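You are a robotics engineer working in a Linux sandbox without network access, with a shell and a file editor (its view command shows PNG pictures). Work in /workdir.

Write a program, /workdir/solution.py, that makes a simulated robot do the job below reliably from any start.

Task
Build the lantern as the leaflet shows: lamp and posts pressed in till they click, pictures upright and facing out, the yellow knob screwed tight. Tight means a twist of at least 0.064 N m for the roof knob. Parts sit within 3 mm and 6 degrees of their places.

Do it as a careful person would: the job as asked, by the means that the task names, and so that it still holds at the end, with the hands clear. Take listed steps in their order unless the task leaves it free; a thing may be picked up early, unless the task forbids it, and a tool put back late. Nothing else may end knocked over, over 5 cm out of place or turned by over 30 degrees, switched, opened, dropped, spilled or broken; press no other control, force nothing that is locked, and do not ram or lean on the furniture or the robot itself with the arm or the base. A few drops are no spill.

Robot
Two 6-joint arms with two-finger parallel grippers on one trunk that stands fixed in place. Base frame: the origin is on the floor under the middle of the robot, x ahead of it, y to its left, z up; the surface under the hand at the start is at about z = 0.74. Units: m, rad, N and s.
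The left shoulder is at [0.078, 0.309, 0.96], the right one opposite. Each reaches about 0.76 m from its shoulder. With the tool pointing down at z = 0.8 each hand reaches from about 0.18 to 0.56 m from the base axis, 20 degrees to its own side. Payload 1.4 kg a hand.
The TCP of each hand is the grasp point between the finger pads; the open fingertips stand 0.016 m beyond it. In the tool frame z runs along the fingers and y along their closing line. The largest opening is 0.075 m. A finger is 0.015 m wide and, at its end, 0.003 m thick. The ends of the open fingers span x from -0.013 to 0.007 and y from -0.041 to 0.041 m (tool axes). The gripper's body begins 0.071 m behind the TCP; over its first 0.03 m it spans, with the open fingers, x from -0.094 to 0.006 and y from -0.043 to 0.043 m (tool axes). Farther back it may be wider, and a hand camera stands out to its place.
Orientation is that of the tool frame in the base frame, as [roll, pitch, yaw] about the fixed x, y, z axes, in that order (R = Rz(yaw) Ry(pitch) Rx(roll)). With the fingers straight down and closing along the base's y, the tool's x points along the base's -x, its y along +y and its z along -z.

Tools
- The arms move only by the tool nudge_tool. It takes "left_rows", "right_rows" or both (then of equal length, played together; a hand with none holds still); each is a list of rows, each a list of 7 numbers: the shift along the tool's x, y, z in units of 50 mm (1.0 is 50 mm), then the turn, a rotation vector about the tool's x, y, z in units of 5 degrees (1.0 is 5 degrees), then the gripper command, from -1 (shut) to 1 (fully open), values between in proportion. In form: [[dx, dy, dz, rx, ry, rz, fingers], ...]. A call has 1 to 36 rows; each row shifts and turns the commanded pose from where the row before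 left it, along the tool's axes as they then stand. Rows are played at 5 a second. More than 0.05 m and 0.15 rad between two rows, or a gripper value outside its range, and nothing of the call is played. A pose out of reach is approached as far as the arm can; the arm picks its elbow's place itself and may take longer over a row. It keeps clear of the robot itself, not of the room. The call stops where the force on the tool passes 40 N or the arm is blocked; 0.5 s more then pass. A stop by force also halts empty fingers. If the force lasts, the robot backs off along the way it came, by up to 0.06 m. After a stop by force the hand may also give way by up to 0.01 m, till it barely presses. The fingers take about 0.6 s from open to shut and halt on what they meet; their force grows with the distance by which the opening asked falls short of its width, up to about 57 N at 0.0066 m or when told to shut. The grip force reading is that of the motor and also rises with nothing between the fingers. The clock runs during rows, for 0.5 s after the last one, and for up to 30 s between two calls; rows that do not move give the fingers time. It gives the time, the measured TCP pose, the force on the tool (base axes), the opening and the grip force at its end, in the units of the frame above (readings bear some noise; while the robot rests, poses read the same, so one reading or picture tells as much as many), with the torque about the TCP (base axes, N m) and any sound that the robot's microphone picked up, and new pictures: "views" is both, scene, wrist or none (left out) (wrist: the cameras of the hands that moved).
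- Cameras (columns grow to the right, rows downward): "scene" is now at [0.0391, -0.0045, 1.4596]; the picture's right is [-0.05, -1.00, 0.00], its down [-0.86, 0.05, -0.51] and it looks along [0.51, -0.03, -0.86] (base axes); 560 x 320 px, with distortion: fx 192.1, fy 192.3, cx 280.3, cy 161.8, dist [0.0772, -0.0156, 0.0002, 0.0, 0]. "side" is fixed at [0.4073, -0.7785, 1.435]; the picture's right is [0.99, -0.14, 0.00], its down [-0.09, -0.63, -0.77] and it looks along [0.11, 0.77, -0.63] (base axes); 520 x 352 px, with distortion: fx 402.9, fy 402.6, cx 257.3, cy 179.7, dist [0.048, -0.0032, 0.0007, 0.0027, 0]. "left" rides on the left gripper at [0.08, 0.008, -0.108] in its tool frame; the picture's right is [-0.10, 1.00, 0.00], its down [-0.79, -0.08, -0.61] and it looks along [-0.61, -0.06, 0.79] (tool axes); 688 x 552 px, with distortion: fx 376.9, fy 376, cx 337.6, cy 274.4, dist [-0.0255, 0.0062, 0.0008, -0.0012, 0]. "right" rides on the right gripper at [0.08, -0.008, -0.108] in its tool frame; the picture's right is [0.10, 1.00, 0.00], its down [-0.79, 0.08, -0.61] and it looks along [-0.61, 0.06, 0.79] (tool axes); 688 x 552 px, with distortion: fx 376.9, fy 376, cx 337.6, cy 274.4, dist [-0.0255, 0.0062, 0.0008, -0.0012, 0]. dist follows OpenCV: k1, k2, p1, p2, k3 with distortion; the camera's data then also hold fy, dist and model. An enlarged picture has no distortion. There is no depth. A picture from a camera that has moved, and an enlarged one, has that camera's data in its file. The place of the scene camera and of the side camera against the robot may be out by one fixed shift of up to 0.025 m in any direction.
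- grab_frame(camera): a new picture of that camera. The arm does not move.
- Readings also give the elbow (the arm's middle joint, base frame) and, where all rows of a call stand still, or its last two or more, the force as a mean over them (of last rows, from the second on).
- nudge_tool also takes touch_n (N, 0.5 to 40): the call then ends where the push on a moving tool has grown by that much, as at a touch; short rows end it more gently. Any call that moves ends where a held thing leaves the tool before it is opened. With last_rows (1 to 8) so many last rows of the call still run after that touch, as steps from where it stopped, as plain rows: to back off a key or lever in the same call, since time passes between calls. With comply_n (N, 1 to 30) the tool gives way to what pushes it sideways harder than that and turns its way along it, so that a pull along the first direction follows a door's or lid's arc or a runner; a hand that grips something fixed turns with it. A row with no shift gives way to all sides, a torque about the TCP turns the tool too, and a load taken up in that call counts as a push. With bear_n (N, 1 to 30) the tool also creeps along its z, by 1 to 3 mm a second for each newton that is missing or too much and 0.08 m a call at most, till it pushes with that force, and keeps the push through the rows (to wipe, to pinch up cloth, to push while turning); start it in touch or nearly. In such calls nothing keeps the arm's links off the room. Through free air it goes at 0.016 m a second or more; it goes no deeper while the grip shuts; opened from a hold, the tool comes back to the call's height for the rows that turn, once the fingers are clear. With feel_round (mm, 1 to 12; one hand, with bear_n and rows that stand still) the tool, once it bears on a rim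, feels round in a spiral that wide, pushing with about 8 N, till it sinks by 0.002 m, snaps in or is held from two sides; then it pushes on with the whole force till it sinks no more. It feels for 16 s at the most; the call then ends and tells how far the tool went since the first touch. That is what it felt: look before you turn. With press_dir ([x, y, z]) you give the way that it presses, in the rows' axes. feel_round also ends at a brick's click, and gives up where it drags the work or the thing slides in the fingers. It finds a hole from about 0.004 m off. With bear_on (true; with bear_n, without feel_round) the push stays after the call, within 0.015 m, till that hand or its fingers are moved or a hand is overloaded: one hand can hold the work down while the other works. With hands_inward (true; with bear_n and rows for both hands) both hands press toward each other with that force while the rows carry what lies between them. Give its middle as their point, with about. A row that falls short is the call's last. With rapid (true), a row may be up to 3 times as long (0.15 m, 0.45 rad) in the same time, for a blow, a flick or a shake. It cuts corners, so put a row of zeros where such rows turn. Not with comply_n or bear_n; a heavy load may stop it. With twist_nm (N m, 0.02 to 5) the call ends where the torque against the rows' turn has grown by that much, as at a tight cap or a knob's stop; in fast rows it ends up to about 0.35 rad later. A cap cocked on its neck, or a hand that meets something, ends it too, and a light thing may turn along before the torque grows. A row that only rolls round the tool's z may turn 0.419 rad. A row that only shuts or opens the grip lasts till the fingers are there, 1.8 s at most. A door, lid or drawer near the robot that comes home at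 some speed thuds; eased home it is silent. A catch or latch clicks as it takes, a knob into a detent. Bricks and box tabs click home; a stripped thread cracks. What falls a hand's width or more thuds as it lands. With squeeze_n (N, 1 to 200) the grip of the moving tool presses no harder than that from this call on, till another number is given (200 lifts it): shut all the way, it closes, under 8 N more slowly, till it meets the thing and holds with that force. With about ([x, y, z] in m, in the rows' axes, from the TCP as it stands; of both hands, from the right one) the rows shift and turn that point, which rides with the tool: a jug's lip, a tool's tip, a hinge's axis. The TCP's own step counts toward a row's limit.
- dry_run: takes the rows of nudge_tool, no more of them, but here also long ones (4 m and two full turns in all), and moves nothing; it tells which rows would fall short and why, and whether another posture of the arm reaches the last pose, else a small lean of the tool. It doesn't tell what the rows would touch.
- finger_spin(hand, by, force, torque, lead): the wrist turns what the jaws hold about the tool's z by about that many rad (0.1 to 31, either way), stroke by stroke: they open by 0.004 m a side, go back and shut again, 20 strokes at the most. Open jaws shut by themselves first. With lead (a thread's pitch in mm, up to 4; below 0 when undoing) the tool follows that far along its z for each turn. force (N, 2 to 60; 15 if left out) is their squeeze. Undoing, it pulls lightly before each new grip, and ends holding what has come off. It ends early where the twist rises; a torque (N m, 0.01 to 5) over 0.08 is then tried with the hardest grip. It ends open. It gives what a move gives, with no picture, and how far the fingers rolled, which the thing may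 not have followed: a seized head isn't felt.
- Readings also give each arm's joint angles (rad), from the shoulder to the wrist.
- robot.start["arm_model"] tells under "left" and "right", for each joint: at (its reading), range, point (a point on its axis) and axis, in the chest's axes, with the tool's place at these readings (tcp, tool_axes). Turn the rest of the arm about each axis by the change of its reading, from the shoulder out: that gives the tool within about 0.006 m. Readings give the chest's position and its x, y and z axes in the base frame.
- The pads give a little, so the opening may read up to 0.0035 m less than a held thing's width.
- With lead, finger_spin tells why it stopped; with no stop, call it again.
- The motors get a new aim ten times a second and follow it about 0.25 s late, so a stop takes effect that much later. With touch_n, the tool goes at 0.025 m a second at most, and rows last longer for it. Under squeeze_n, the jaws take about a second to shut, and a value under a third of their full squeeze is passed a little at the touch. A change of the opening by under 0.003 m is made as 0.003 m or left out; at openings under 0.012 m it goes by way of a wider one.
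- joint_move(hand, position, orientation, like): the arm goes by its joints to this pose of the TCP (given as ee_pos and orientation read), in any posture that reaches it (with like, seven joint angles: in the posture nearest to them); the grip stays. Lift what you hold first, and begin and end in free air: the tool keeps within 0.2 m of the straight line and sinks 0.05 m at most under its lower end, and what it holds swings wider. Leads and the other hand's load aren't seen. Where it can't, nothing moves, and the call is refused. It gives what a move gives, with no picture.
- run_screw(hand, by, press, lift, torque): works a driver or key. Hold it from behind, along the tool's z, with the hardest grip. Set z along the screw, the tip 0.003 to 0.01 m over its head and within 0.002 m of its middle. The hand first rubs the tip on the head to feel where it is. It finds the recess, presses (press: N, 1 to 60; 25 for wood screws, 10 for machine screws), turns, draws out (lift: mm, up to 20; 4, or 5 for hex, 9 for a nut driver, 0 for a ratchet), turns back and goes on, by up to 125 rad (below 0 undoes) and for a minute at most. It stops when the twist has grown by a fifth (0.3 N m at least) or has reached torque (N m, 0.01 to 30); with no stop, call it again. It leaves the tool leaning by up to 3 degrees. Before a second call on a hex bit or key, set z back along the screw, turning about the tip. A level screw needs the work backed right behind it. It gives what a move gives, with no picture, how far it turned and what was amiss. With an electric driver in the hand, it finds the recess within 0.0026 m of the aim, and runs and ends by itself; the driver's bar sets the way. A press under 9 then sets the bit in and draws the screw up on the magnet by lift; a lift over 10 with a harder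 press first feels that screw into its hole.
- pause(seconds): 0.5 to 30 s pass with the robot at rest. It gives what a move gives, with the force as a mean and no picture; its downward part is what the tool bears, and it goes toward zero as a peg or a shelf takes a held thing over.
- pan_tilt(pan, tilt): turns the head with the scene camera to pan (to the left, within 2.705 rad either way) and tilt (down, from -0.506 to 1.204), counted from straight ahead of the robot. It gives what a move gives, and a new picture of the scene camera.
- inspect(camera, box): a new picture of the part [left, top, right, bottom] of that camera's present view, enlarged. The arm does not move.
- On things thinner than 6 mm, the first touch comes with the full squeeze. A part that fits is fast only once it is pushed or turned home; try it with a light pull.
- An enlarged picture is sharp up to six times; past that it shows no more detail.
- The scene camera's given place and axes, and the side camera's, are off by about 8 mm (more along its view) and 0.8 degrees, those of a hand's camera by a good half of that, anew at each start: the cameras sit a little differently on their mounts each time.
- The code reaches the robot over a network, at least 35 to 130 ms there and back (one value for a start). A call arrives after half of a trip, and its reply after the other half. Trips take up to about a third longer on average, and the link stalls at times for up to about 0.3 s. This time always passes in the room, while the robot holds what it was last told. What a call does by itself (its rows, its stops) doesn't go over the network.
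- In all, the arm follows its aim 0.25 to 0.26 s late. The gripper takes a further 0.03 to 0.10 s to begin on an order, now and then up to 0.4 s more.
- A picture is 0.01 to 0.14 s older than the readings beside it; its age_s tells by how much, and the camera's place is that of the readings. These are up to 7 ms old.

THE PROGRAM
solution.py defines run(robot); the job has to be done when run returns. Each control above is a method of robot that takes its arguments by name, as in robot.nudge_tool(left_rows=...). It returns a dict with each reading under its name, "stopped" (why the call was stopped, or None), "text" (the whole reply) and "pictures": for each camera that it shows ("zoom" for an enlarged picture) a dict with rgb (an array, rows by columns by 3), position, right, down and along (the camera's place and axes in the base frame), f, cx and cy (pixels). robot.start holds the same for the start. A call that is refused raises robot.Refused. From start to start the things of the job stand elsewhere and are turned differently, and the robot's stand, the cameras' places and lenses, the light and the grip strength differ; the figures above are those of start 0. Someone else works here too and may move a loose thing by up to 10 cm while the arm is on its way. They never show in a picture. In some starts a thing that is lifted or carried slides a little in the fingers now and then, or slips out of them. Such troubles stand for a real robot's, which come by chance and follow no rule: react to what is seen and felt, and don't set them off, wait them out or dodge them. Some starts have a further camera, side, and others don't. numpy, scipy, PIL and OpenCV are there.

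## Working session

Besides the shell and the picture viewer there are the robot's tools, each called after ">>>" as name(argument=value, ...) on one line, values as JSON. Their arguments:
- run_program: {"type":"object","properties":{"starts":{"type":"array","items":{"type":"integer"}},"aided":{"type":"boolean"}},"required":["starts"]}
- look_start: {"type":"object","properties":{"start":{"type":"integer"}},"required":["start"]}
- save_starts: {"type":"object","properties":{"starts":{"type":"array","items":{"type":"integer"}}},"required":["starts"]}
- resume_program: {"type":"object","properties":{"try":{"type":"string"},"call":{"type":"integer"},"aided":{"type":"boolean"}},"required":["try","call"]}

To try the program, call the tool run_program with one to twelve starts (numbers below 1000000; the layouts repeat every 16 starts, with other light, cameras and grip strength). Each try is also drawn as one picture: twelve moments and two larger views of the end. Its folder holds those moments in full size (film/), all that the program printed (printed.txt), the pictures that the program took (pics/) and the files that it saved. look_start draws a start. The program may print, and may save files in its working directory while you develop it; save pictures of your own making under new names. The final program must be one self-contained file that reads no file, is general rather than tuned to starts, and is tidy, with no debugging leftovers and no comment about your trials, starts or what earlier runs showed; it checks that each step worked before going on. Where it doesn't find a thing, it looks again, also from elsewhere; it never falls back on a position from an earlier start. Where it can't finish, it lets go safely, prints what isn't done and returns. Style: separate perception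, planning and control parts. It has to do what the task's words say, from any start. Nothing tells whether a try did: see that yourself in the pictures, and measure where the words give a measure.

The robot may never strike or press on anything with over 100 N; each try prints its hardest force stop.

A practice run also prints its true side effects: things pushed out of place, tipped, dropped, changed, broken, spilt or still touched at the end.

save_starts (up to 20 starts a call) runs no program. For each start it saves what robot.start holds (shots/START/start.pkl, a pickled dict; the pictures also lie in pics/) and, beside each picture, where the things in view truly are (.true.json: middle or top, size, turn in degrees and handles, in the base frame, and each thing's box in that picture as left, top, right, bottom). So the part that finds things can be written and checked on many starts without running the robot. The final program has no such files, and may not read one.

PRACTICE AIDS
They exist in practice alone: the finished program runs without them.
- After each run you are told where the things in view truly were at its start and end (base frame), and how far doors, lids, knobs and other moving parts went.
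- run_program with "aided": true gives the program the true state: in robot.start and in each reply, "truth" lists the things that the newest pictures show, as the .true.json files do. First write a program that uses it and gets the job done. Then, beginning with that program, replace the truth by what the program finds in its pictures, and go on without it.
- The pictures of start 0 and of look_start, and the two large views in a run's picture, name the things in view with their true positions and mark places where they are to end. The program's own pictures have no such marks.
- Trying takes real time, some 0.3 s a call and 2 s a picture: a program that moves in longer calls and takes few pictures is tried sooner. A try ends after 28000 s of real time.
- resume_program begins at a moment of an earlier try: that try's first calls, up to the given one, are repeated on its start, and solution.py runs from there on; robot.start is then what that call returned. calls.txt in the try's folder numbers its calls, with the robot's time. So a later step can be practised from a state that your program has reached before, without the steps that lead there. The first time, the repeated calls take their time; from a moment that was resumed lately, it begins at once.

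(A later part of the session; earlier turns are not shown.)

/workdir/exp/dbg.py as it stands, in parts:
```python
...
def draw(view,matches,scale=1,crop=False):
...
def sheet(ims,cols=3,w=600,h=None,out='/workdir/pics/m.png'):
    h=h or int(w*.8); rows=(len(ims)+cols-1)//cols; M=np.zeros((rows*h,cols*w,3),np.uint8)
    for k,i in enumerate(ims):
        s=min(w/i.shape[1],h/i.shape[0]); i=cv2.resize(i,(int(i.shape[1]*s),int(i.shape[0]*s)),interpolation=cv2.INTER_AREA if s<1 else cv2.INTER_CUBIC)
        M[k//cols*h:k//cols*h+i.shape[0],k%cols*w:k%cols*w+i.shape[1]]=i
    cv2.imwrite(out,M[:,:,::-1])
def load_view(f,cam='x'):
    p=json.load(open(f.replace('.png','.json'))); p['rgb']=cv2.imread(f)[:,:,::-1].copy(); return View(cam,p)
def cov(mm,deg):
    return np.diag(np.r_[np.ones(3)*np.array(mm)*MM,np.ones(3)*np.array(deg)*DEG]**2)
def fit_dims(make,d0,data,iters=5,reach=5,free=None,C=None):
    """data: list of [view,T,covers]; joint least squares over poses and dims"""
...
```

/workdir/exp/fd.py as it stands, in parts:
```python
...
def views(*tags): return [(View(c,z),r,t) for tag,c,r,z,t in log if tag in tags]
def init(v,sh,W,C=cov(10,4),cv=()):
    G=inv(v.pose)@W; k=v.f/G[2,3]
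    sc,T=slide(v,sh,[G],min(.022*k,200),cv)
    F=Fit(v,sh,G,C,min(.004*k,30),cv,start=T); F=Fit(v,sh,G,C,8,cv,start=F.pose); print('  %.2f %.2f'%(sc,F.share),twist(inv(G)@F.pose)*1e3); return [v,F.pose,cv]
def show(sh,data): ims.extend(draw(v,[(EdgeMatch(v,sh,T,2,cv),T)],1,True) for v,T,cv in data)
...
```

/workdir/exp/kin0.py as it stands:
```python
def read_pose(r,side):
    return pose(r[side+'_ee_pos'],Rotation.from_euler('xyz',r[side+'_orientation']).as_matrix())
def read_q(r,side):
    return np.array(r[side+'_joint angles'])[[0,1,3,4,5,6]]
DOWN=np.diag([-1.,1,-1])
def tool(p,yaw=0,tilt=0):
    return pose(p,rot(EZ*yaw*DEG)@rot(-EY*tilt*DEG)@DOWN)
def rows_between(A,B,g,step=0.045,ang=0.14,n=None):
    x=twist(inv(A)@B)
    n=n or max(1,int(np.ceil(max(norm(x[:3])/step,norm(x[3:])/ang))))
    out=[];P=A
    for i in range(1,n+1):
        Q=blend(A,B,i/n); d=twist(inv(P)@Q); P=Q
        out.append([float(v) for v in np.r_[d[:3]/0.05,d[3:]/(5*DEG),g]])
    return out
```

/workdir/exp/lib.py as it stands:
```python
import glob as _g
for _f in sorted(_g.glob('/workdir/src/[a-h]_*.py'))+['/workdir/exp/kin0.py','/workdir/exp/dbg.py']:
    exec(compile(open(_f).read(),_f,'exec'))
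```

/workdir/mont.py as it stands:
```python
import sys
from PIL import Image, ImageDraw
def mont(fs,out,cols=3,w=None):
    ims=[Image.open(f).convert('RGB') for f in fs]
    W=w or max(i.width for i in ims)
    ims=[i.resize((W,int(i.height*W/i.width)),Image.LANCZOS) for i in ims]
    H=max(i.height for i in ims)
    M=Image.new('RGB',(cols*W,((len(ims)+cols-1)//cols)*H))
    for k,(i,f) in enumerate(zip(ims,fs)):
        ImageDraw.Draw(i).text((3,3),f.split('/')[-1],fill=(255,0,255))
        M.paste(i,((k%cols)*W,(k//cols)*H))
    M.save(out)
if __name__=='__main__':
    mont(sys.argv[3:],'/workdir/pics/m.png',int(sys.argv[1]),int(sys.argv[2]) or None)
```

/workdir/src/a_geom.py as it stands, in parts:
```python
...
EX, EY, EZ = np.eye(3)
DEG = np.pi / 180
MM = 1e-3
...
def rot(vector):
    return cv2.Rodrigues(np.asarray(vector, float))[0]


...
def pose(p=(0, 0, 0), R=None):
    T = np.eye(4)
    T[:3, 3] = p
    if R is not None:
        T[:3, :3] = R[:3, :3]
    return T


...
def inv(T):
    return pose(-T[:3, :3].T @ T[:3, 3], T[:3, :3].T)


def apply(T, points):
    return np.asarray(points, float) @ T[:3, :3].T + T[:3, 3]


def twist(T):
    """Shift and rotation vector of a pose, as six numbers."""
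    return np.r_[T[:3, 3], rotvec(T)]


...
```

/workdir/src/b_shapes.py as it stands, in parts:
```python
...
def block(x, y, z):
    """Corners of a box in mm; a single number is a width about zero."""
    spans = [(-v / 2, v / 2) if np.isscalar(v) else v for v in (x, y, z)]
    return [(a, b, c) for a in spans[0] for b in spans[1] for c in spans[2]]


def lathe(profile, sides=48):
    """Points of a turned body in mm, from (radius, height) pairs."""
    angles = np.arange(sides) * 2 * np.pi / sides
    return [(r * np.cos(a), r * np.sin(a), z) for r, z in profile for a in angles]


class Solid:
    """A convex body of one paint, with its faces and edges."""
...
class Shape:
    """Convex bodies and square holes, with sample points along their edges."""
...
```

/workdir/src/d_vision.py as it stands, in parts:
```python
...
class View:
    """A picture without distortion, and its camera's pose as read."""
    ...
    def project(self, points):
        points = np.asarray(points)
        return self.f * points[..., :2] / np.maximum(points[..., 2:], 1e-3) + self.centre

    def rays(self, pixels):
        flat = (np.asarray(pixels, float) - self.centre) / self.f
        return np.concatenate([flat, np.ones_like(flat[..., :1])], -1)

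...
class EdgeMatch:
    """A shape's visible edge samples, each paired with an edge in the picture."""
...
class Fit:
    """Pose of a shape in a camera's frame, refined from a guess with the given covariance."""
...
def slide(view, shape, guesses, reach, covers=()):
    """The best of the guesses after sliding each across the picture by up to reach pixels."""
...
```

View /workdir/pics/m.png

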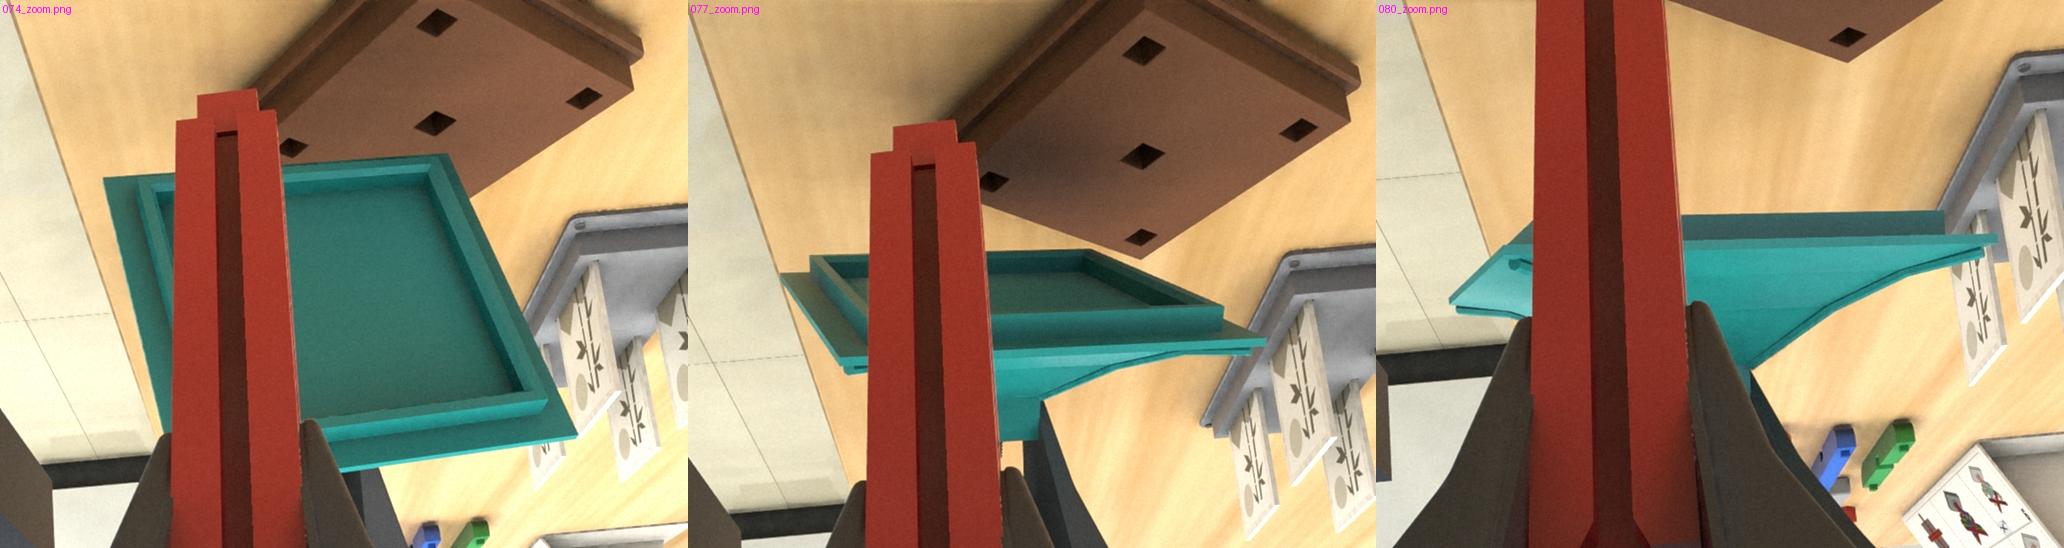

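```bash
cd /workdir && cat > exp/fr.py <<'E'
__name__='x'
exec(open('/workdir/exp/fd.py').read())
from scipy.optimize import least_squares
def roof(sk=112,si=102.5,sh=8,e=2.5,w1=90,z1=15,w2=58,z2=24,b=26,z3=40,z4=54,sr=4,sz=63.2,st=3):
    S=[Solid(block(132,132,(sh,sh+e)),'teal'),Solid(block(130,130,(sh+.5,sh+e))+block(w1,w1,(sh+.5,z1))),Solid(block(w1,w1,(sh+1,z1))+block(w2,w2,(sh+1,z2))),Solid(block(w2,w2,(sh+1,z2))+block(b,b,(sh+1,z3))),Solid(block(b,b,(z3,z4)),'teal'),Solid(lathe([(sr,z4),(sr,sz),(st,65)],24),'grey')]
    for a in (-1,1): S+=[Solid(np.array(block((si/2,sk/2),sk,(0,sh)))*(a,1,1),'teal'),Solid(np.array(block(sk,(si/2,sk/2),(0,sh)))*(1,a,1),'teal')]
    return Shape(S,spacing=3*MM)
def pnp(v,P,U):
    K=np.array([[v.f,0,v.centre[0]],[0,v.f,v.centre[1]],[0,0,1]]);best=None
    for m in (1,-1):
        Q=np.array(P,float)*MM*(m,1,1)
        ok,r,t=cv2.solvePnP(Q,np.array(U,float),K,None,flags=cv2.SOLVEPNP_SQPNP)
        T=pose(t.ravel(),rot(r.ravel())); e=np.abs(v.project(apply(T,Q))-U).mean()
        if best is None or e<best[0]: best=(e,T)
    print(best[0]); return best[1]
V=[load_view(f'runs/010_start0/pics/{k}_zoom.png') for k in ('074','077','080')]
T=[pnp(V[0],[(66,66,8),(-66,66,8),(-66,-66,8),(56,56,0),(-56,56,0),(-56,-56,0)],[(103,178),(447,153),(576,435),(137,175),(434,154),(547,398)]),
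pnp(V[1],[(66,66,8),(66,-66,8),(-66,-66,8),(56,56,0),(-56,56,0),(-56,-56,0)],[(91,273),(150,356),(577,338),(122,255),(403,249),(536,305)]),
pnp(V[2],[(-66,-66,8),(66,-66,8),(66,66,8),(-56,-56,0),(-13,-13,40)],[(621,234),(128,245),(73,298),(568,211),(375,368)])]
D=[]
for v,t in zip(V,T):
    box=np.array([[*(v.rays([u,w])*d*1e3)] for u in (150,325) for w in (-50,600) for d in (.05,.06)])
    D.append([v,t,[(Shape([Solid(box)]),np.eye(4),0)]])
P=pose([.356,-.31,.74],rot(EZ*-94*DEG))
D+=[init(v,roof(),P) for v in [x[0] for x in views('roof','heldroof')]+[load_view('runs/004_start0/pics/005_zoom.png')]]
d=fit_dims(roof,dict(sk=112,si=102.5,sh=8,e=2.5,b=26,z3=40,z4=54),D,8,5); show(roof(**d),D)
sheet(ims,3,640)
E
python exp/fr.py
```

```text
0.9697191307234524
0.3250538708060873
0.8609812088347099
  0.40 0.94 [  0.62   2.57   4.66  15.99 -15.34  73.17]
  0.56 0.79 [  1.13   0.71   4.07  19.02 -12.82  12.14]
  0.29 0.81 [ -1.66 -14.68  -2.72   4.9  -31.05  75.63]
{'sk': '112.14+-0.07', 'si': '104.62+-0.12', 'sh': '8.06+-0.04', 'e': '2.47+-0.03', 'b': '26.10+-0.06', 'z3': '38.18+-0.16', 'z4': '53.79+-0.08'}
```

View /workdir/pics/m.png

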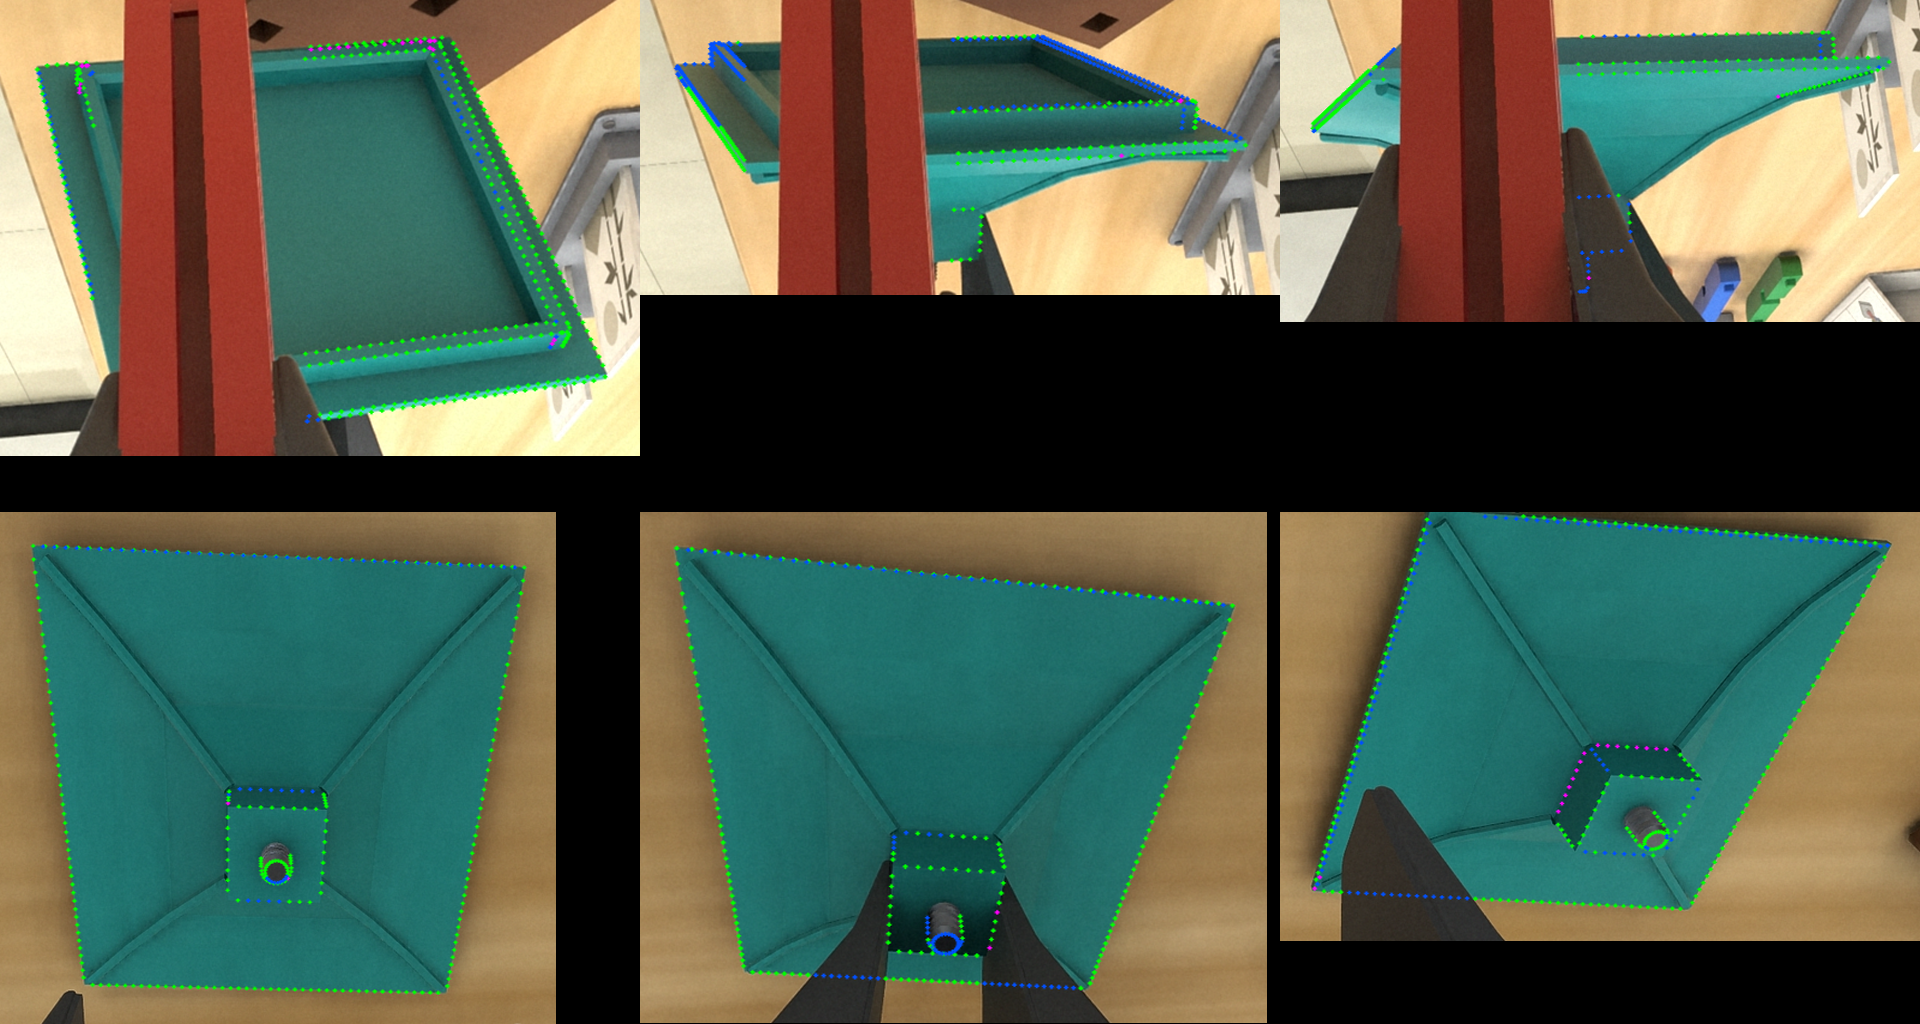

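```bash
cd /workdir && cat > /tmp/a.py <<'E'
exec(open('/workdir/exp/lib.py').read())
np.set_printoptions(precision=1)
for k in range(16):
    s=pickle.load(open(f'shots/{k}/start.pkl','rb'))
    print(k,[ (twist(inv(read_pose(s,c))@View(c,s['pictures'][c]).pose)*1e3, round(s['pictures'][c]['f'])) for c in ('left','right')], s['chest position'], s['head pan, tilt'], list(s['pictures']))
print([k for k in s]); print(s['arm_model']['left'])
s,log=pickle.load(open('runs/006_start2/log.pkl','rb'))
print([(t,sd,list(r['pictures'])) for t,sd,c,r in log if t!='cal'])
E
python /tmp/a.py; ls runs/007_start0/pics runs/006_start2/pics | grep png | tr '\n' ' '; python mont.py 4 480 runs/007_start0/pics/0[0-9][1-9]*.png runs/009_start0/pics/038_zoom.png
```

```text
0 [(array([  79.3,    7.8, -107.1, -495.9, -548.2, 1603.5]), 377), (array([  80.8,   -8. , -106.6, -533.6, -483.1, 1417.3]), 377)] [0.0, 0.0, 0.9598] [-0.052, 1.038] ['scene', 'right', 'left', 'side']
1 [(array([  79.1,    7.4, -107.1, -497.1, -547.6, 1601.6]), 377), (array([  80.7,   -7.9, -106.9, -533.7, -485.7, 1415.7]), 377)] [0.0002, 0.0, 0.96] [0.061, 1.11] ['scene', 'right', 'left', 'side']
2 [(array([  79.1,    7.7, -106.9, -497. , -547.4, 1601.3]), 377), (array([  80.8,   -8.1, -106.5, -533.5, -484. , 1415.2]), 377)] [0.0, 0.0, 0.9601] [-0.243, 1.093] ['scene', 'right', 'left', 'side']
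3 [(array([  79.4,    7.6, -107. , -496.5, -547.4, 1601.6]), 377), (array([  80.6,   -8. , -106.6, -534.9, -483. , 1415.4]), 377)] [-0.0, 0.0001, 0.96] [-0.244, 1.042] ['scene', 'right', 'left', 'side']
4 [(array([  79.2,    7.4, -106.9, -496.7, -547.6, 1604.4]), 377), (array([  80.8,   -8.1, -106.7, -533. , -484.2, 1417.5]), 377)] [0.0001, 0.0001, 0.96] [-0.276, 1.052] ['scene', 'right', 'left', 'side']
5 [(array([  79.3,    7.6, -107.1, -497.9, -546.2, 1602.1]), 377), (array([  80.7,   -8.1, -106.7, -535.7, -484.8, 1415.4]), 377)] [-0.0001, -0.0001, 0.9602] [-0.105, 1.016] ['scene', 'right', 'left', 'side']
6 [(array([  79.5,    7.4, -107. , -496.1, -548.6, 1601.1]), 377), (array([  80.8,   -8.4, -106.7, -533.5, -483.6, 1415.2]), 377)] [-0.0002, 0.0, 0.9599] [-0.136, 1.054] ['scene', 'right', 'left', 'side']
7 [(array([  79.3,    7.3, -107.1, -496.5, -546.3, 1601.6]), 377), (array([  80.9,   -8. , -106.8, -533.7, -484.4, 1415.9]), 377)] [0.0001, 0.0001, 0.9601] [0.007, 1.094] ['scene', 'right', 'left', 'side']
8 [(array([  79.5,    7.7, -107. , -495.7, -546.8, 1602.4]), 377), (array([  80.8,   -8.2, -106.9, -531.5, -483.4, 1415.2]), 377)] [-0.0001, -0.0, 0.9601] [-0.201, 1.082] ['scene', 'right', 'left', 'side']
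9 [(array([  79.1,    7.7, -107.1, -495.3, -550. , 1602. ]), 377), (array([  80.7,   -8. , -106.7, -534.1, -484.5, 1415. ]), 377)] [0.0002, 0.0001, 0.9601] [0.087, 1.105] ['scene', 'right', 'left', 'side']
10 [(array([  79.3,    7.5, -107. , -498.3, -548.7, 1600.7]), 377), (array([  80.8,   -8.1, -106.5, -535.5, -485.1, 1415.1]), 377)] [0.0002, -0.0001, 0.96] [-0.204, 1.026] ['scene', 'right', 'left', 'side']
11 [(array([  79.5,    7.6, -106.9, -498.3, -547.4, 1603.6]), 377), (array([  80.7,   -8.3, -106.5, -535. , -483. , 1416.9]), 377)] [-0.0001, -0.0, 0.96] [-0.77, 1.112] ['scene', 'right', 'left', 'side']
12 [(array([  79.4,    7.6, -107. , -497.7, -546.6, 1602. ]), 377), (array([  80.8,   -8.2, -107.1, -534.3, -482.7, 1416.1]), 377)] [-0.0001, 0.0, 0.96] [-0.267, 1.031] ['scene', 'right', 'left', 'side']
13 [(array([  79.5,    7.8, -107.1, -497.7, -547.5, 1600.2]), 377), (array([  80.6,   -8.3, -106.5, -535.2, -483.7, 1414.6]), 377)] [-0.0001, -0.0001, 0.9601] [-0.185, 1.068] ['scene', 'right', 'left', 'side']
14 [(array([  79.4,    7.7, -107.1, -497.2, -548.9, 1602.3]), 377), (array([  80.8,   -8.4, -106.3, -534.4, -486.3, 1415.7]), 377)] [-0.0002, -0.0001, 0.96] [-0.007, 1.108] ['scene', 'right', 'left', 'side']
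15 [(array([  79.2,    7.5, -107.3, -494.9, -548.8, 1601.8]), 377), (array([  80.7,   -8.2, -106.7, -532.6, -484.1, 1415.9]), 377)] [0.0001, 0.0002, 0.9601] [0.007, 1.012] ['scene', 'right', 'left', 'side']
['stopped', 'text', 't', 'left_ee_pos', 'left_orientation', 'left_contact_force', 'left_moment', 'left_width', 'left_grip_force', 'left_joint angles', 'left_elbow', 'right_ee_pos', 'right_orientation', 'right_contact_force', 'right_moment', 'right_width', 'right_grip_force', 'right_joint angles', 'right_elbow', 'chest position', 'chest axes', 'head pan, tilt', 'pictures', 'arm_model']
{'at': [-0.62343, 0.07522, 0.0, 1.63014, 1.42698, 1.57167, -0.61959], 'range': [[-2.58309, 3.01942], [-1.53589, 2.05949], [0.0, 0.0], [0.03491, 3.05433], [-1.53589, 1.53589], [0.03491, 3.10669], [-2.05949, 2.05949]], 'point': [[0.06, 0.3, -0.0409], [0.0763, 0.3117, 0.0], [0.0763, 0.3117, 0.0], [0.0924, 0.3232, 0.2633], [0.296, 0.4697, 0.2899], [0.3286, 0.4932, 0.2162], [0.2968, 0.4703, 0.1806]], 'axis': [[0.0, 0.0, -1.0], [-0.5839, 0.8118, 0.0], [0.0, 0.0, 0.0], [-0.5839, 0.8118, 0.0], [-0.5839, 0.8118, 0.0], [0.8118, 0.5839, 0.0094], [-0.0071, -0.0062, 1.0]], 'slides': [False, False, False, False, False, False, False], 'tcp': [0.2537, 0.471, 0.0493], 'tool_axes': [[-1.0, -0.0039, -0.0071], [-0.004, 1.0, 0.0061], [0.0071, 0.0062, -1.0]]}
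[('', 'left', []), ('', 'right', []), ('fing', 'right', ['right']), ('fing', 'right', ['right']), ('fing', 'right', ['right']), ('fing', 'right', ['right']), ('fing', 'right', ['right']), ('press', 'right', []), ('press', 'right', []), ('press', 'right', []), ('press', 'right', []), ('press', 'right', []), ('press', 'right', []), ('press', 'right', []), ('press', 'right', []), ('press', 'right', []), ('press', 'right', []), ('press', 'right', []), ('press', 'right', []), ('press', 'right', []), ('press', 'right', []), ('press', 'right', []), ('', 'right', []), ('', 'right', []), ('fing', 'left', ['left']), ('fing', 'left', ['left']), ('fing', 'left', ['left']), ('fing', 'left', ['left']), ('fing', 'left', ['left']), ('press', 'left', []), ('press', 'left', []), ('press', 'left', []), ('press', 'left', []), ('press', 'left', []), ('press', 'left', []), ('press', 'left', []), ('press', 'left', []), ('press', 'left', []), ('press', 'left', []), ('', 'left', []), ('', 'left', [])]
000_left.png 000_right.png 000_scene.png 000_side.png 003_right.png 005_right.png 006_right.png 007_right.png 009_right.png 010_right.png 011_right.png 013_right.png 014_right.png 015_right.png 017_right.png 018_right.png 019_right.png 020_right.png 022_right.png 023_right.png 024_right.png 025_right.png 027_right.png 028_right.png 029_right.png 030_right.png 032_right.png 033_right.png 034_right.png 036_right.png 037_right.png 038_right.png 061_left.png 062_left.png 064_left.png 065_left.png 066_left.png 068_left.png 069_left.png 070_left.png 072_left.png 073_left.png 074_left.png 075_left.png 076_left.png 078_left.png 079_left.png 080_left.png 081_left.png 082_left.png 084_left.png 085_left.png 086_left.png 087_left.png 089_left.png 090_left.png 091_left.png 092_left.png 094_left.png 095_left.png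 000_left.png 000_right.png 000_scene.png 000_side.png 006_left.png 007_zoom.png 008_right.png 011_left.png 012_zoom.png 013_right.png 017_left.png 018_zoom.png 019_right.png 022_left.png 023_zoom.png 024_right.png 
```

View /workdir/pics/m.png

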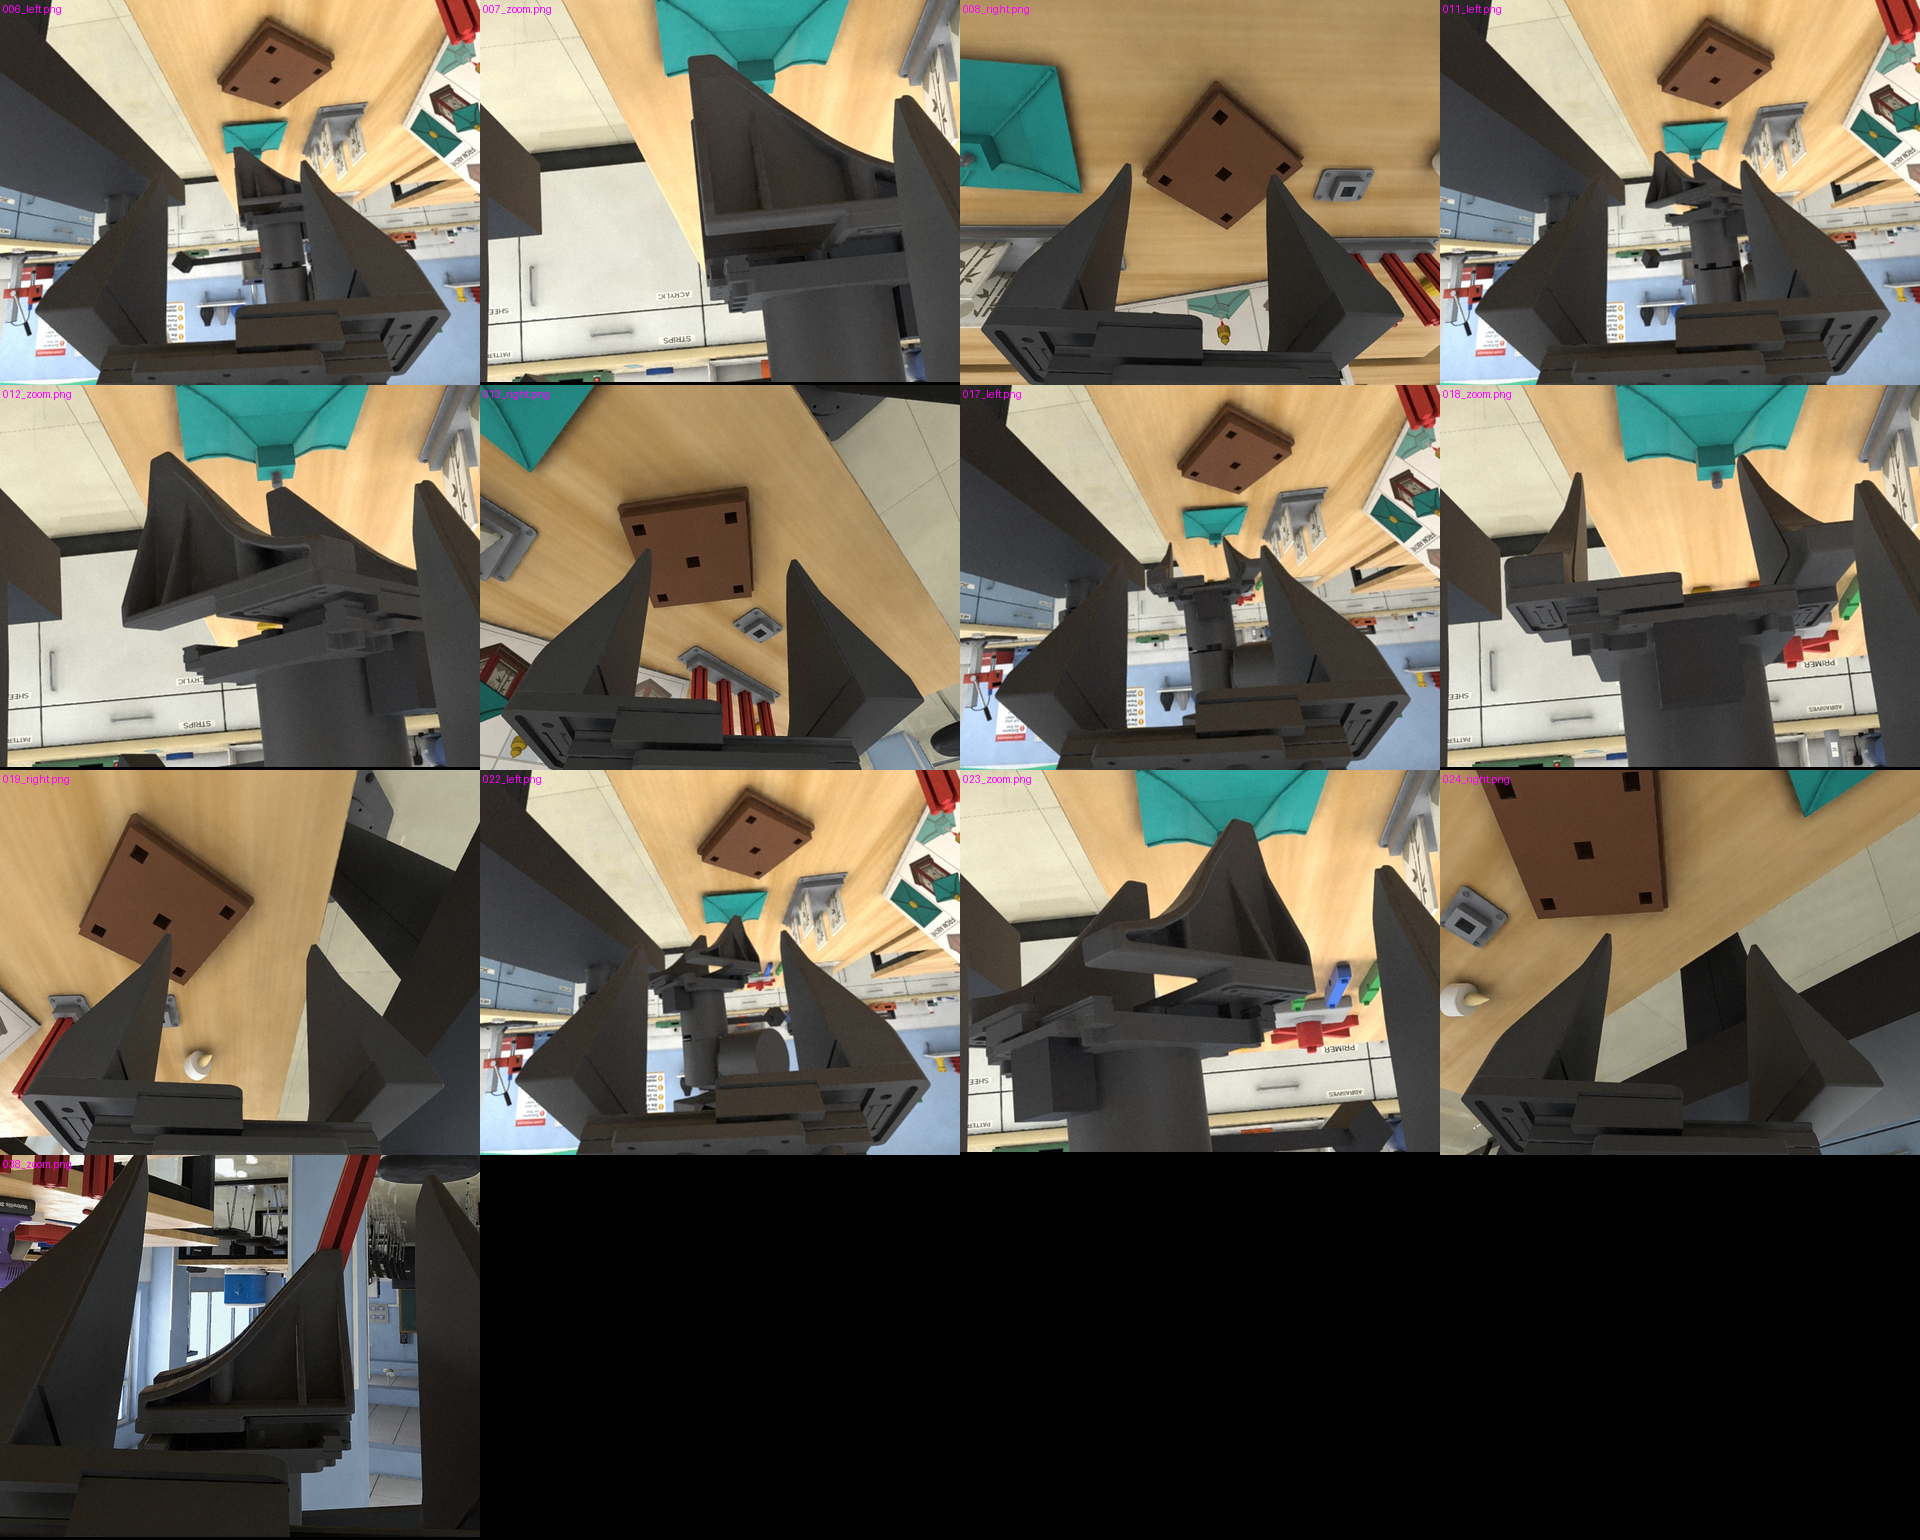

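```bash
cd /workdir && cat > exp/ff.py <<'E'
exec(open('/workdir/exp/lib.py').read())
DZ=[0,2,12,22,32,42,52]
def hand(w=75,zt=10,f0=3.5,f1=5,f6=7,zb=-48,**k):
    S=[]
    f=[f0]+[f1+(f6-f1)*(d-2)/50 for d in DZ[1:]]
    sec=[[(x,y,zt-d) for x in (k[f'e{i}'],f[i]) for y in (w/2,w/2+k[f't{i}'])] for i,d in enumerate(DZ)]
    for s in (-1,1):
        for a,b in zip(sec,sec[1:]): S.append(Solid(np.array(a+b)*(1,s,1),'dark'))
    for so in S: so.edges=[e for e in so.edges if abs(e[0][2]-e[1][2])>1e-6 or e[0][2]>(zt-.1)*MM]
    S.append(Solid(block((-94,10),140,(-100,zt-52))))
    return Shape(S,spacing=1.5*MM)
d=dict(f0=3.5,f1=5,f6=7)
for i,(e,t) in enumerate(zip([-3,-5.5,-15,-25,-36,-52,-80],[2,3,5,9,14,20,26])): d[f'e{i}']=e; d[f't{i}']=t
D=[];G=[]
for k in range(16):
    s=pickle.load(open(f'shots/{k}/start.pkl','rb'))
    for c in ('left','right'):
        v=View(c,s['pictures'][c]); g=inv(v.pose)@read_pose(s,c); D.append([v,g,()]); G.append(g)
n=len(D)
s,log=pickle.load(open('runs/007_start0/log.pkl','rb'))
print([type(x) for x in log[0]], len(log))
if __name__=='__main__':
  for it in range(3):
    sh=hand(**d)
    for x,g in zip(D,G):
        sc,T=slide(x[0],sh,[g],35); F=Fit(x[0],sh,g,cov(4,.5),14,start=T); x[1]=F.pose; print('%.2f'%F.share,end=' ')
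    E=np.array([twist(inv(g)@x[1])*1e3 for x,g in zip(D,G)]); print('\n',E.mean(0),E.std(0))
    d=fit_dims(hand,d,D,5,10,free=[k for k in d if k[0]!='f'],C=cov(1,.02))
  print(E)
  sh=hand(**d)
  sheet([draw(v,[(EdgeMatch(v,sh,T,2),T)],2,True) for v,T,_ in D[:4]],2,900,450)
E
python exp/ff.py; cat exp/e4.py
```

```text
[<class 'str'>, <class 'dict'>, <class 'dict'>, <class 'dict'>] 8
0.43 0.47 0.48 0.44 0.50 0.44 0.38 0.43 0.38 0.45 0.55 0.45 0.44 0.43 0.45 0.44 0.37 0.56 0.46 0.40 0.45 0.41 0.46 0.44 0.48 0.58 0.41 0.46 0.45 0.43 0.40 0.45 
 [-1.32 -0.98  3.28  0.03 -0.1   0.06] [4.7  3.12 4.03 3.64 0.73 2.97]
{'e0': '-5.61+-0.22', 't0': '2.00+-0.71', 'e1': '-7.60+-0.11', 't1': '3.17+-0.04', 'e2': '-16.72+-0.09', 't2': '4.72+-0.03', 'e3': '-23.84+-0.13', 't3': '5.99+-0.04', 'e4': '-36.00+-0.71', 't4': '8.29+-0.05', 'e5': '-52.00+-0.71', 't5': '12.39+-0.05', 'e6': '-80.00+-0.71', 't6': '15.80+-0.06'}
0.98 0.98 0.98 0.97 0.97 0.95 0.95 0.99 0.97 0.98 0.99 0.96 0.99 0.98 0.93 0.93 0.95 0.98 0.99 0.91 0.97 0.97 0.98 0.96 0.98 0.97 0.98 0.94 0.98 0.94 0.97 0.94 
 [ 1.59 -0.98  4.71  0.46 -0.05 -0.03] [4.39 3.11 4.47 4.02 3.16 2.76]
{'e0': '-6.20+-0.21', 't0': '2.00+-0.71', 'e1': '-8.33+-0.11', 't1': '2.51+-0.03', 'e2': '-17.32+-0.09', 't2': '4.04+-0.03', 'e3': '-24.61+-0.16', 't3': '5.34+-0.03', 'e4': '-36.00+-0.71', 't4': '7.36+-0.03', 'e5': '-52.00+-0.71', 't5': '11.41+-0.04', 'e6': '-80.00+-0.71', 't6': '14.99+-0.05'}
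0.99 1.00 1.00 0.99 1.00 0.97 0.96 1.00 0.97 0.98 0.99 0.99 1.00 1.00 0.95 0.96 0.97 1.00 1.00 0.93 1.00 0.99 1.00 0.97 1.00 0.99 1.00 0.97 0.99 0.95 0.99 0.95 
 [ 2.36 -0.97  4.8   0.54 -0.17 -0.02] [4.36 3.1  4.48 4.57 3.38 2.87]
{'e0': '-6.42+-0.21', 't0': '2.00+-0.71', 'e1': '-8.51+-0.10', 't1': '2.40+-0.03', 'e2': '-17.48+-0.09', 't2': '3.93+-0.03', 'e3': '-24.76+-0.16', 't3': '5.23+-0.03', 'e4': '-36.00+-0.71', 't4': '7.22+-0.03', 'e5': '-52.00+-0.71', 't5': '11.25+-0.04', 'e6': '-80.00+-0.71', 't6': '14.82+-0.05'}
[[ -0.18  -2.4    2.59   8.71  -6.69  -3.77]
 [  1.52   3.18   0.89   2.8    3.39  -3.36]
 [  0.92  -3.23   0.28   4.77  -2.78   4.73]
 [  3.16  -2.66   0.96   3.39   0.42  -0.85]
 [ -1.15   1.15   3.49  10.9   -1.5   -1.44]
 [  5.19  -3.38   4.79   0.03   3.28  -1.34]
 [  5.56  -4.29   0.8    6.58   1.78  -3.02]
 [  2.92  -0.15   7.67  -1.74  -1.59  -2.36]
 [  6.55   2.95   1.82  -2.84   5.34   3.29]
 [  6.79  -5.21   6.95  -3.05   0.05   4.47]
 [  0.03  -1.35   5.83   1.42  -0.92   2.19]
 [ -6.31  -2.75  11.47   2.05  -0.5   -1.73]
 [  3.96   2.38   1.18  -0.34   0.13  -8.37]
 [  0.86  -1.31   4.61  -5.96  -4.56  -0.95]
 [  6.93   1.97   0.45  -5.37   1.74   3.83]
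 [  5.09  -0.22  10.17   1.81   3.53  -2.28]
 [  6.72  -2.41   3.8    2.68   4.18   2.81]
 [  6.72   0.29  -1.71 -11.15   0.55   2.71]
 [  3.25  -3.44   1.43   5.43   2.3    0.98]
 [  7.97  -2.05   0.1    3.29   4.02  -3.26]
 [  0.2   -0.73   4.81   3.88  -3.63   0.67]
 [  0.05   0.92  12.45  -3.78   0.76   0.98]
 [ -6.     1.27  12.69   3.35   1.08  -1.07]
 [  1.5   -0.39   9.78  -1.71  -1.3    0.96]
 [ -6.2    1.37  14.15  -4.84  -4.31   2.22]
 [  9.78  -7.3    2.96  -1.43  -0.64   1.28]
 [  7.51   4.72  -0.89   2.69  -2.15  -1.26]
 [ -3.06  -4.88  11.42  -4.92   1.71   2.85]
 [ -4.61  -7.26   6.81   5.    -5.77  -1.03]
 [  7.56   0.82   3.14  -0.84  -1.75  -0.51]
 [  0.11  -2.23  -0.34  -1.45  -7.81   3.94]
 [  2.04   5.58   9.02  -1.91   6.09  -2.  ]]
import pickle,time
def run(robot):
    np.set_printoptions(precision=1,suppress=True,linewidth=200)
    s=robot.start; side='right'
    ch=Chain(s['arm_model'][side],pose([0,0,.96]))
    cmd=read_pose(s,side); log=[]
    def go(T,tag='',still=0,n=None,**k):
        nonlocal cmd
        r=robot.nudge_tool(**{side+'_rows':rows_between(cmd,T,1,n=n)+[[0,0,0,0,0,0,1]]*still},**k); cmd=T
        log.append((tag,ch.inverse(cmd),ch.inverse(read_pose(r,side)),cmd,read_pose(r,side),r[side+'_contact_force'])); return r
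    T=tool([0.35,-0.08,0.9],30)
    go(T,'go',3)
    q0=ch.inverse(T)
    for sgn in (1,-1):
        for i in range(45):
            q0=q0+sgn*0.001*np.array([1,1.5,1,1,1,1])
            go(ch.forward(q0),'j')
    for k in range(6):
        for d in (0.015,0):
            go(pose([0,0,d])@T,'z',1,3)
    for i in range(20):
        go(pose([0,0,-i*.001])@T,'dn')
    pickle.dump(log,open('log.pkl','wb'))
```

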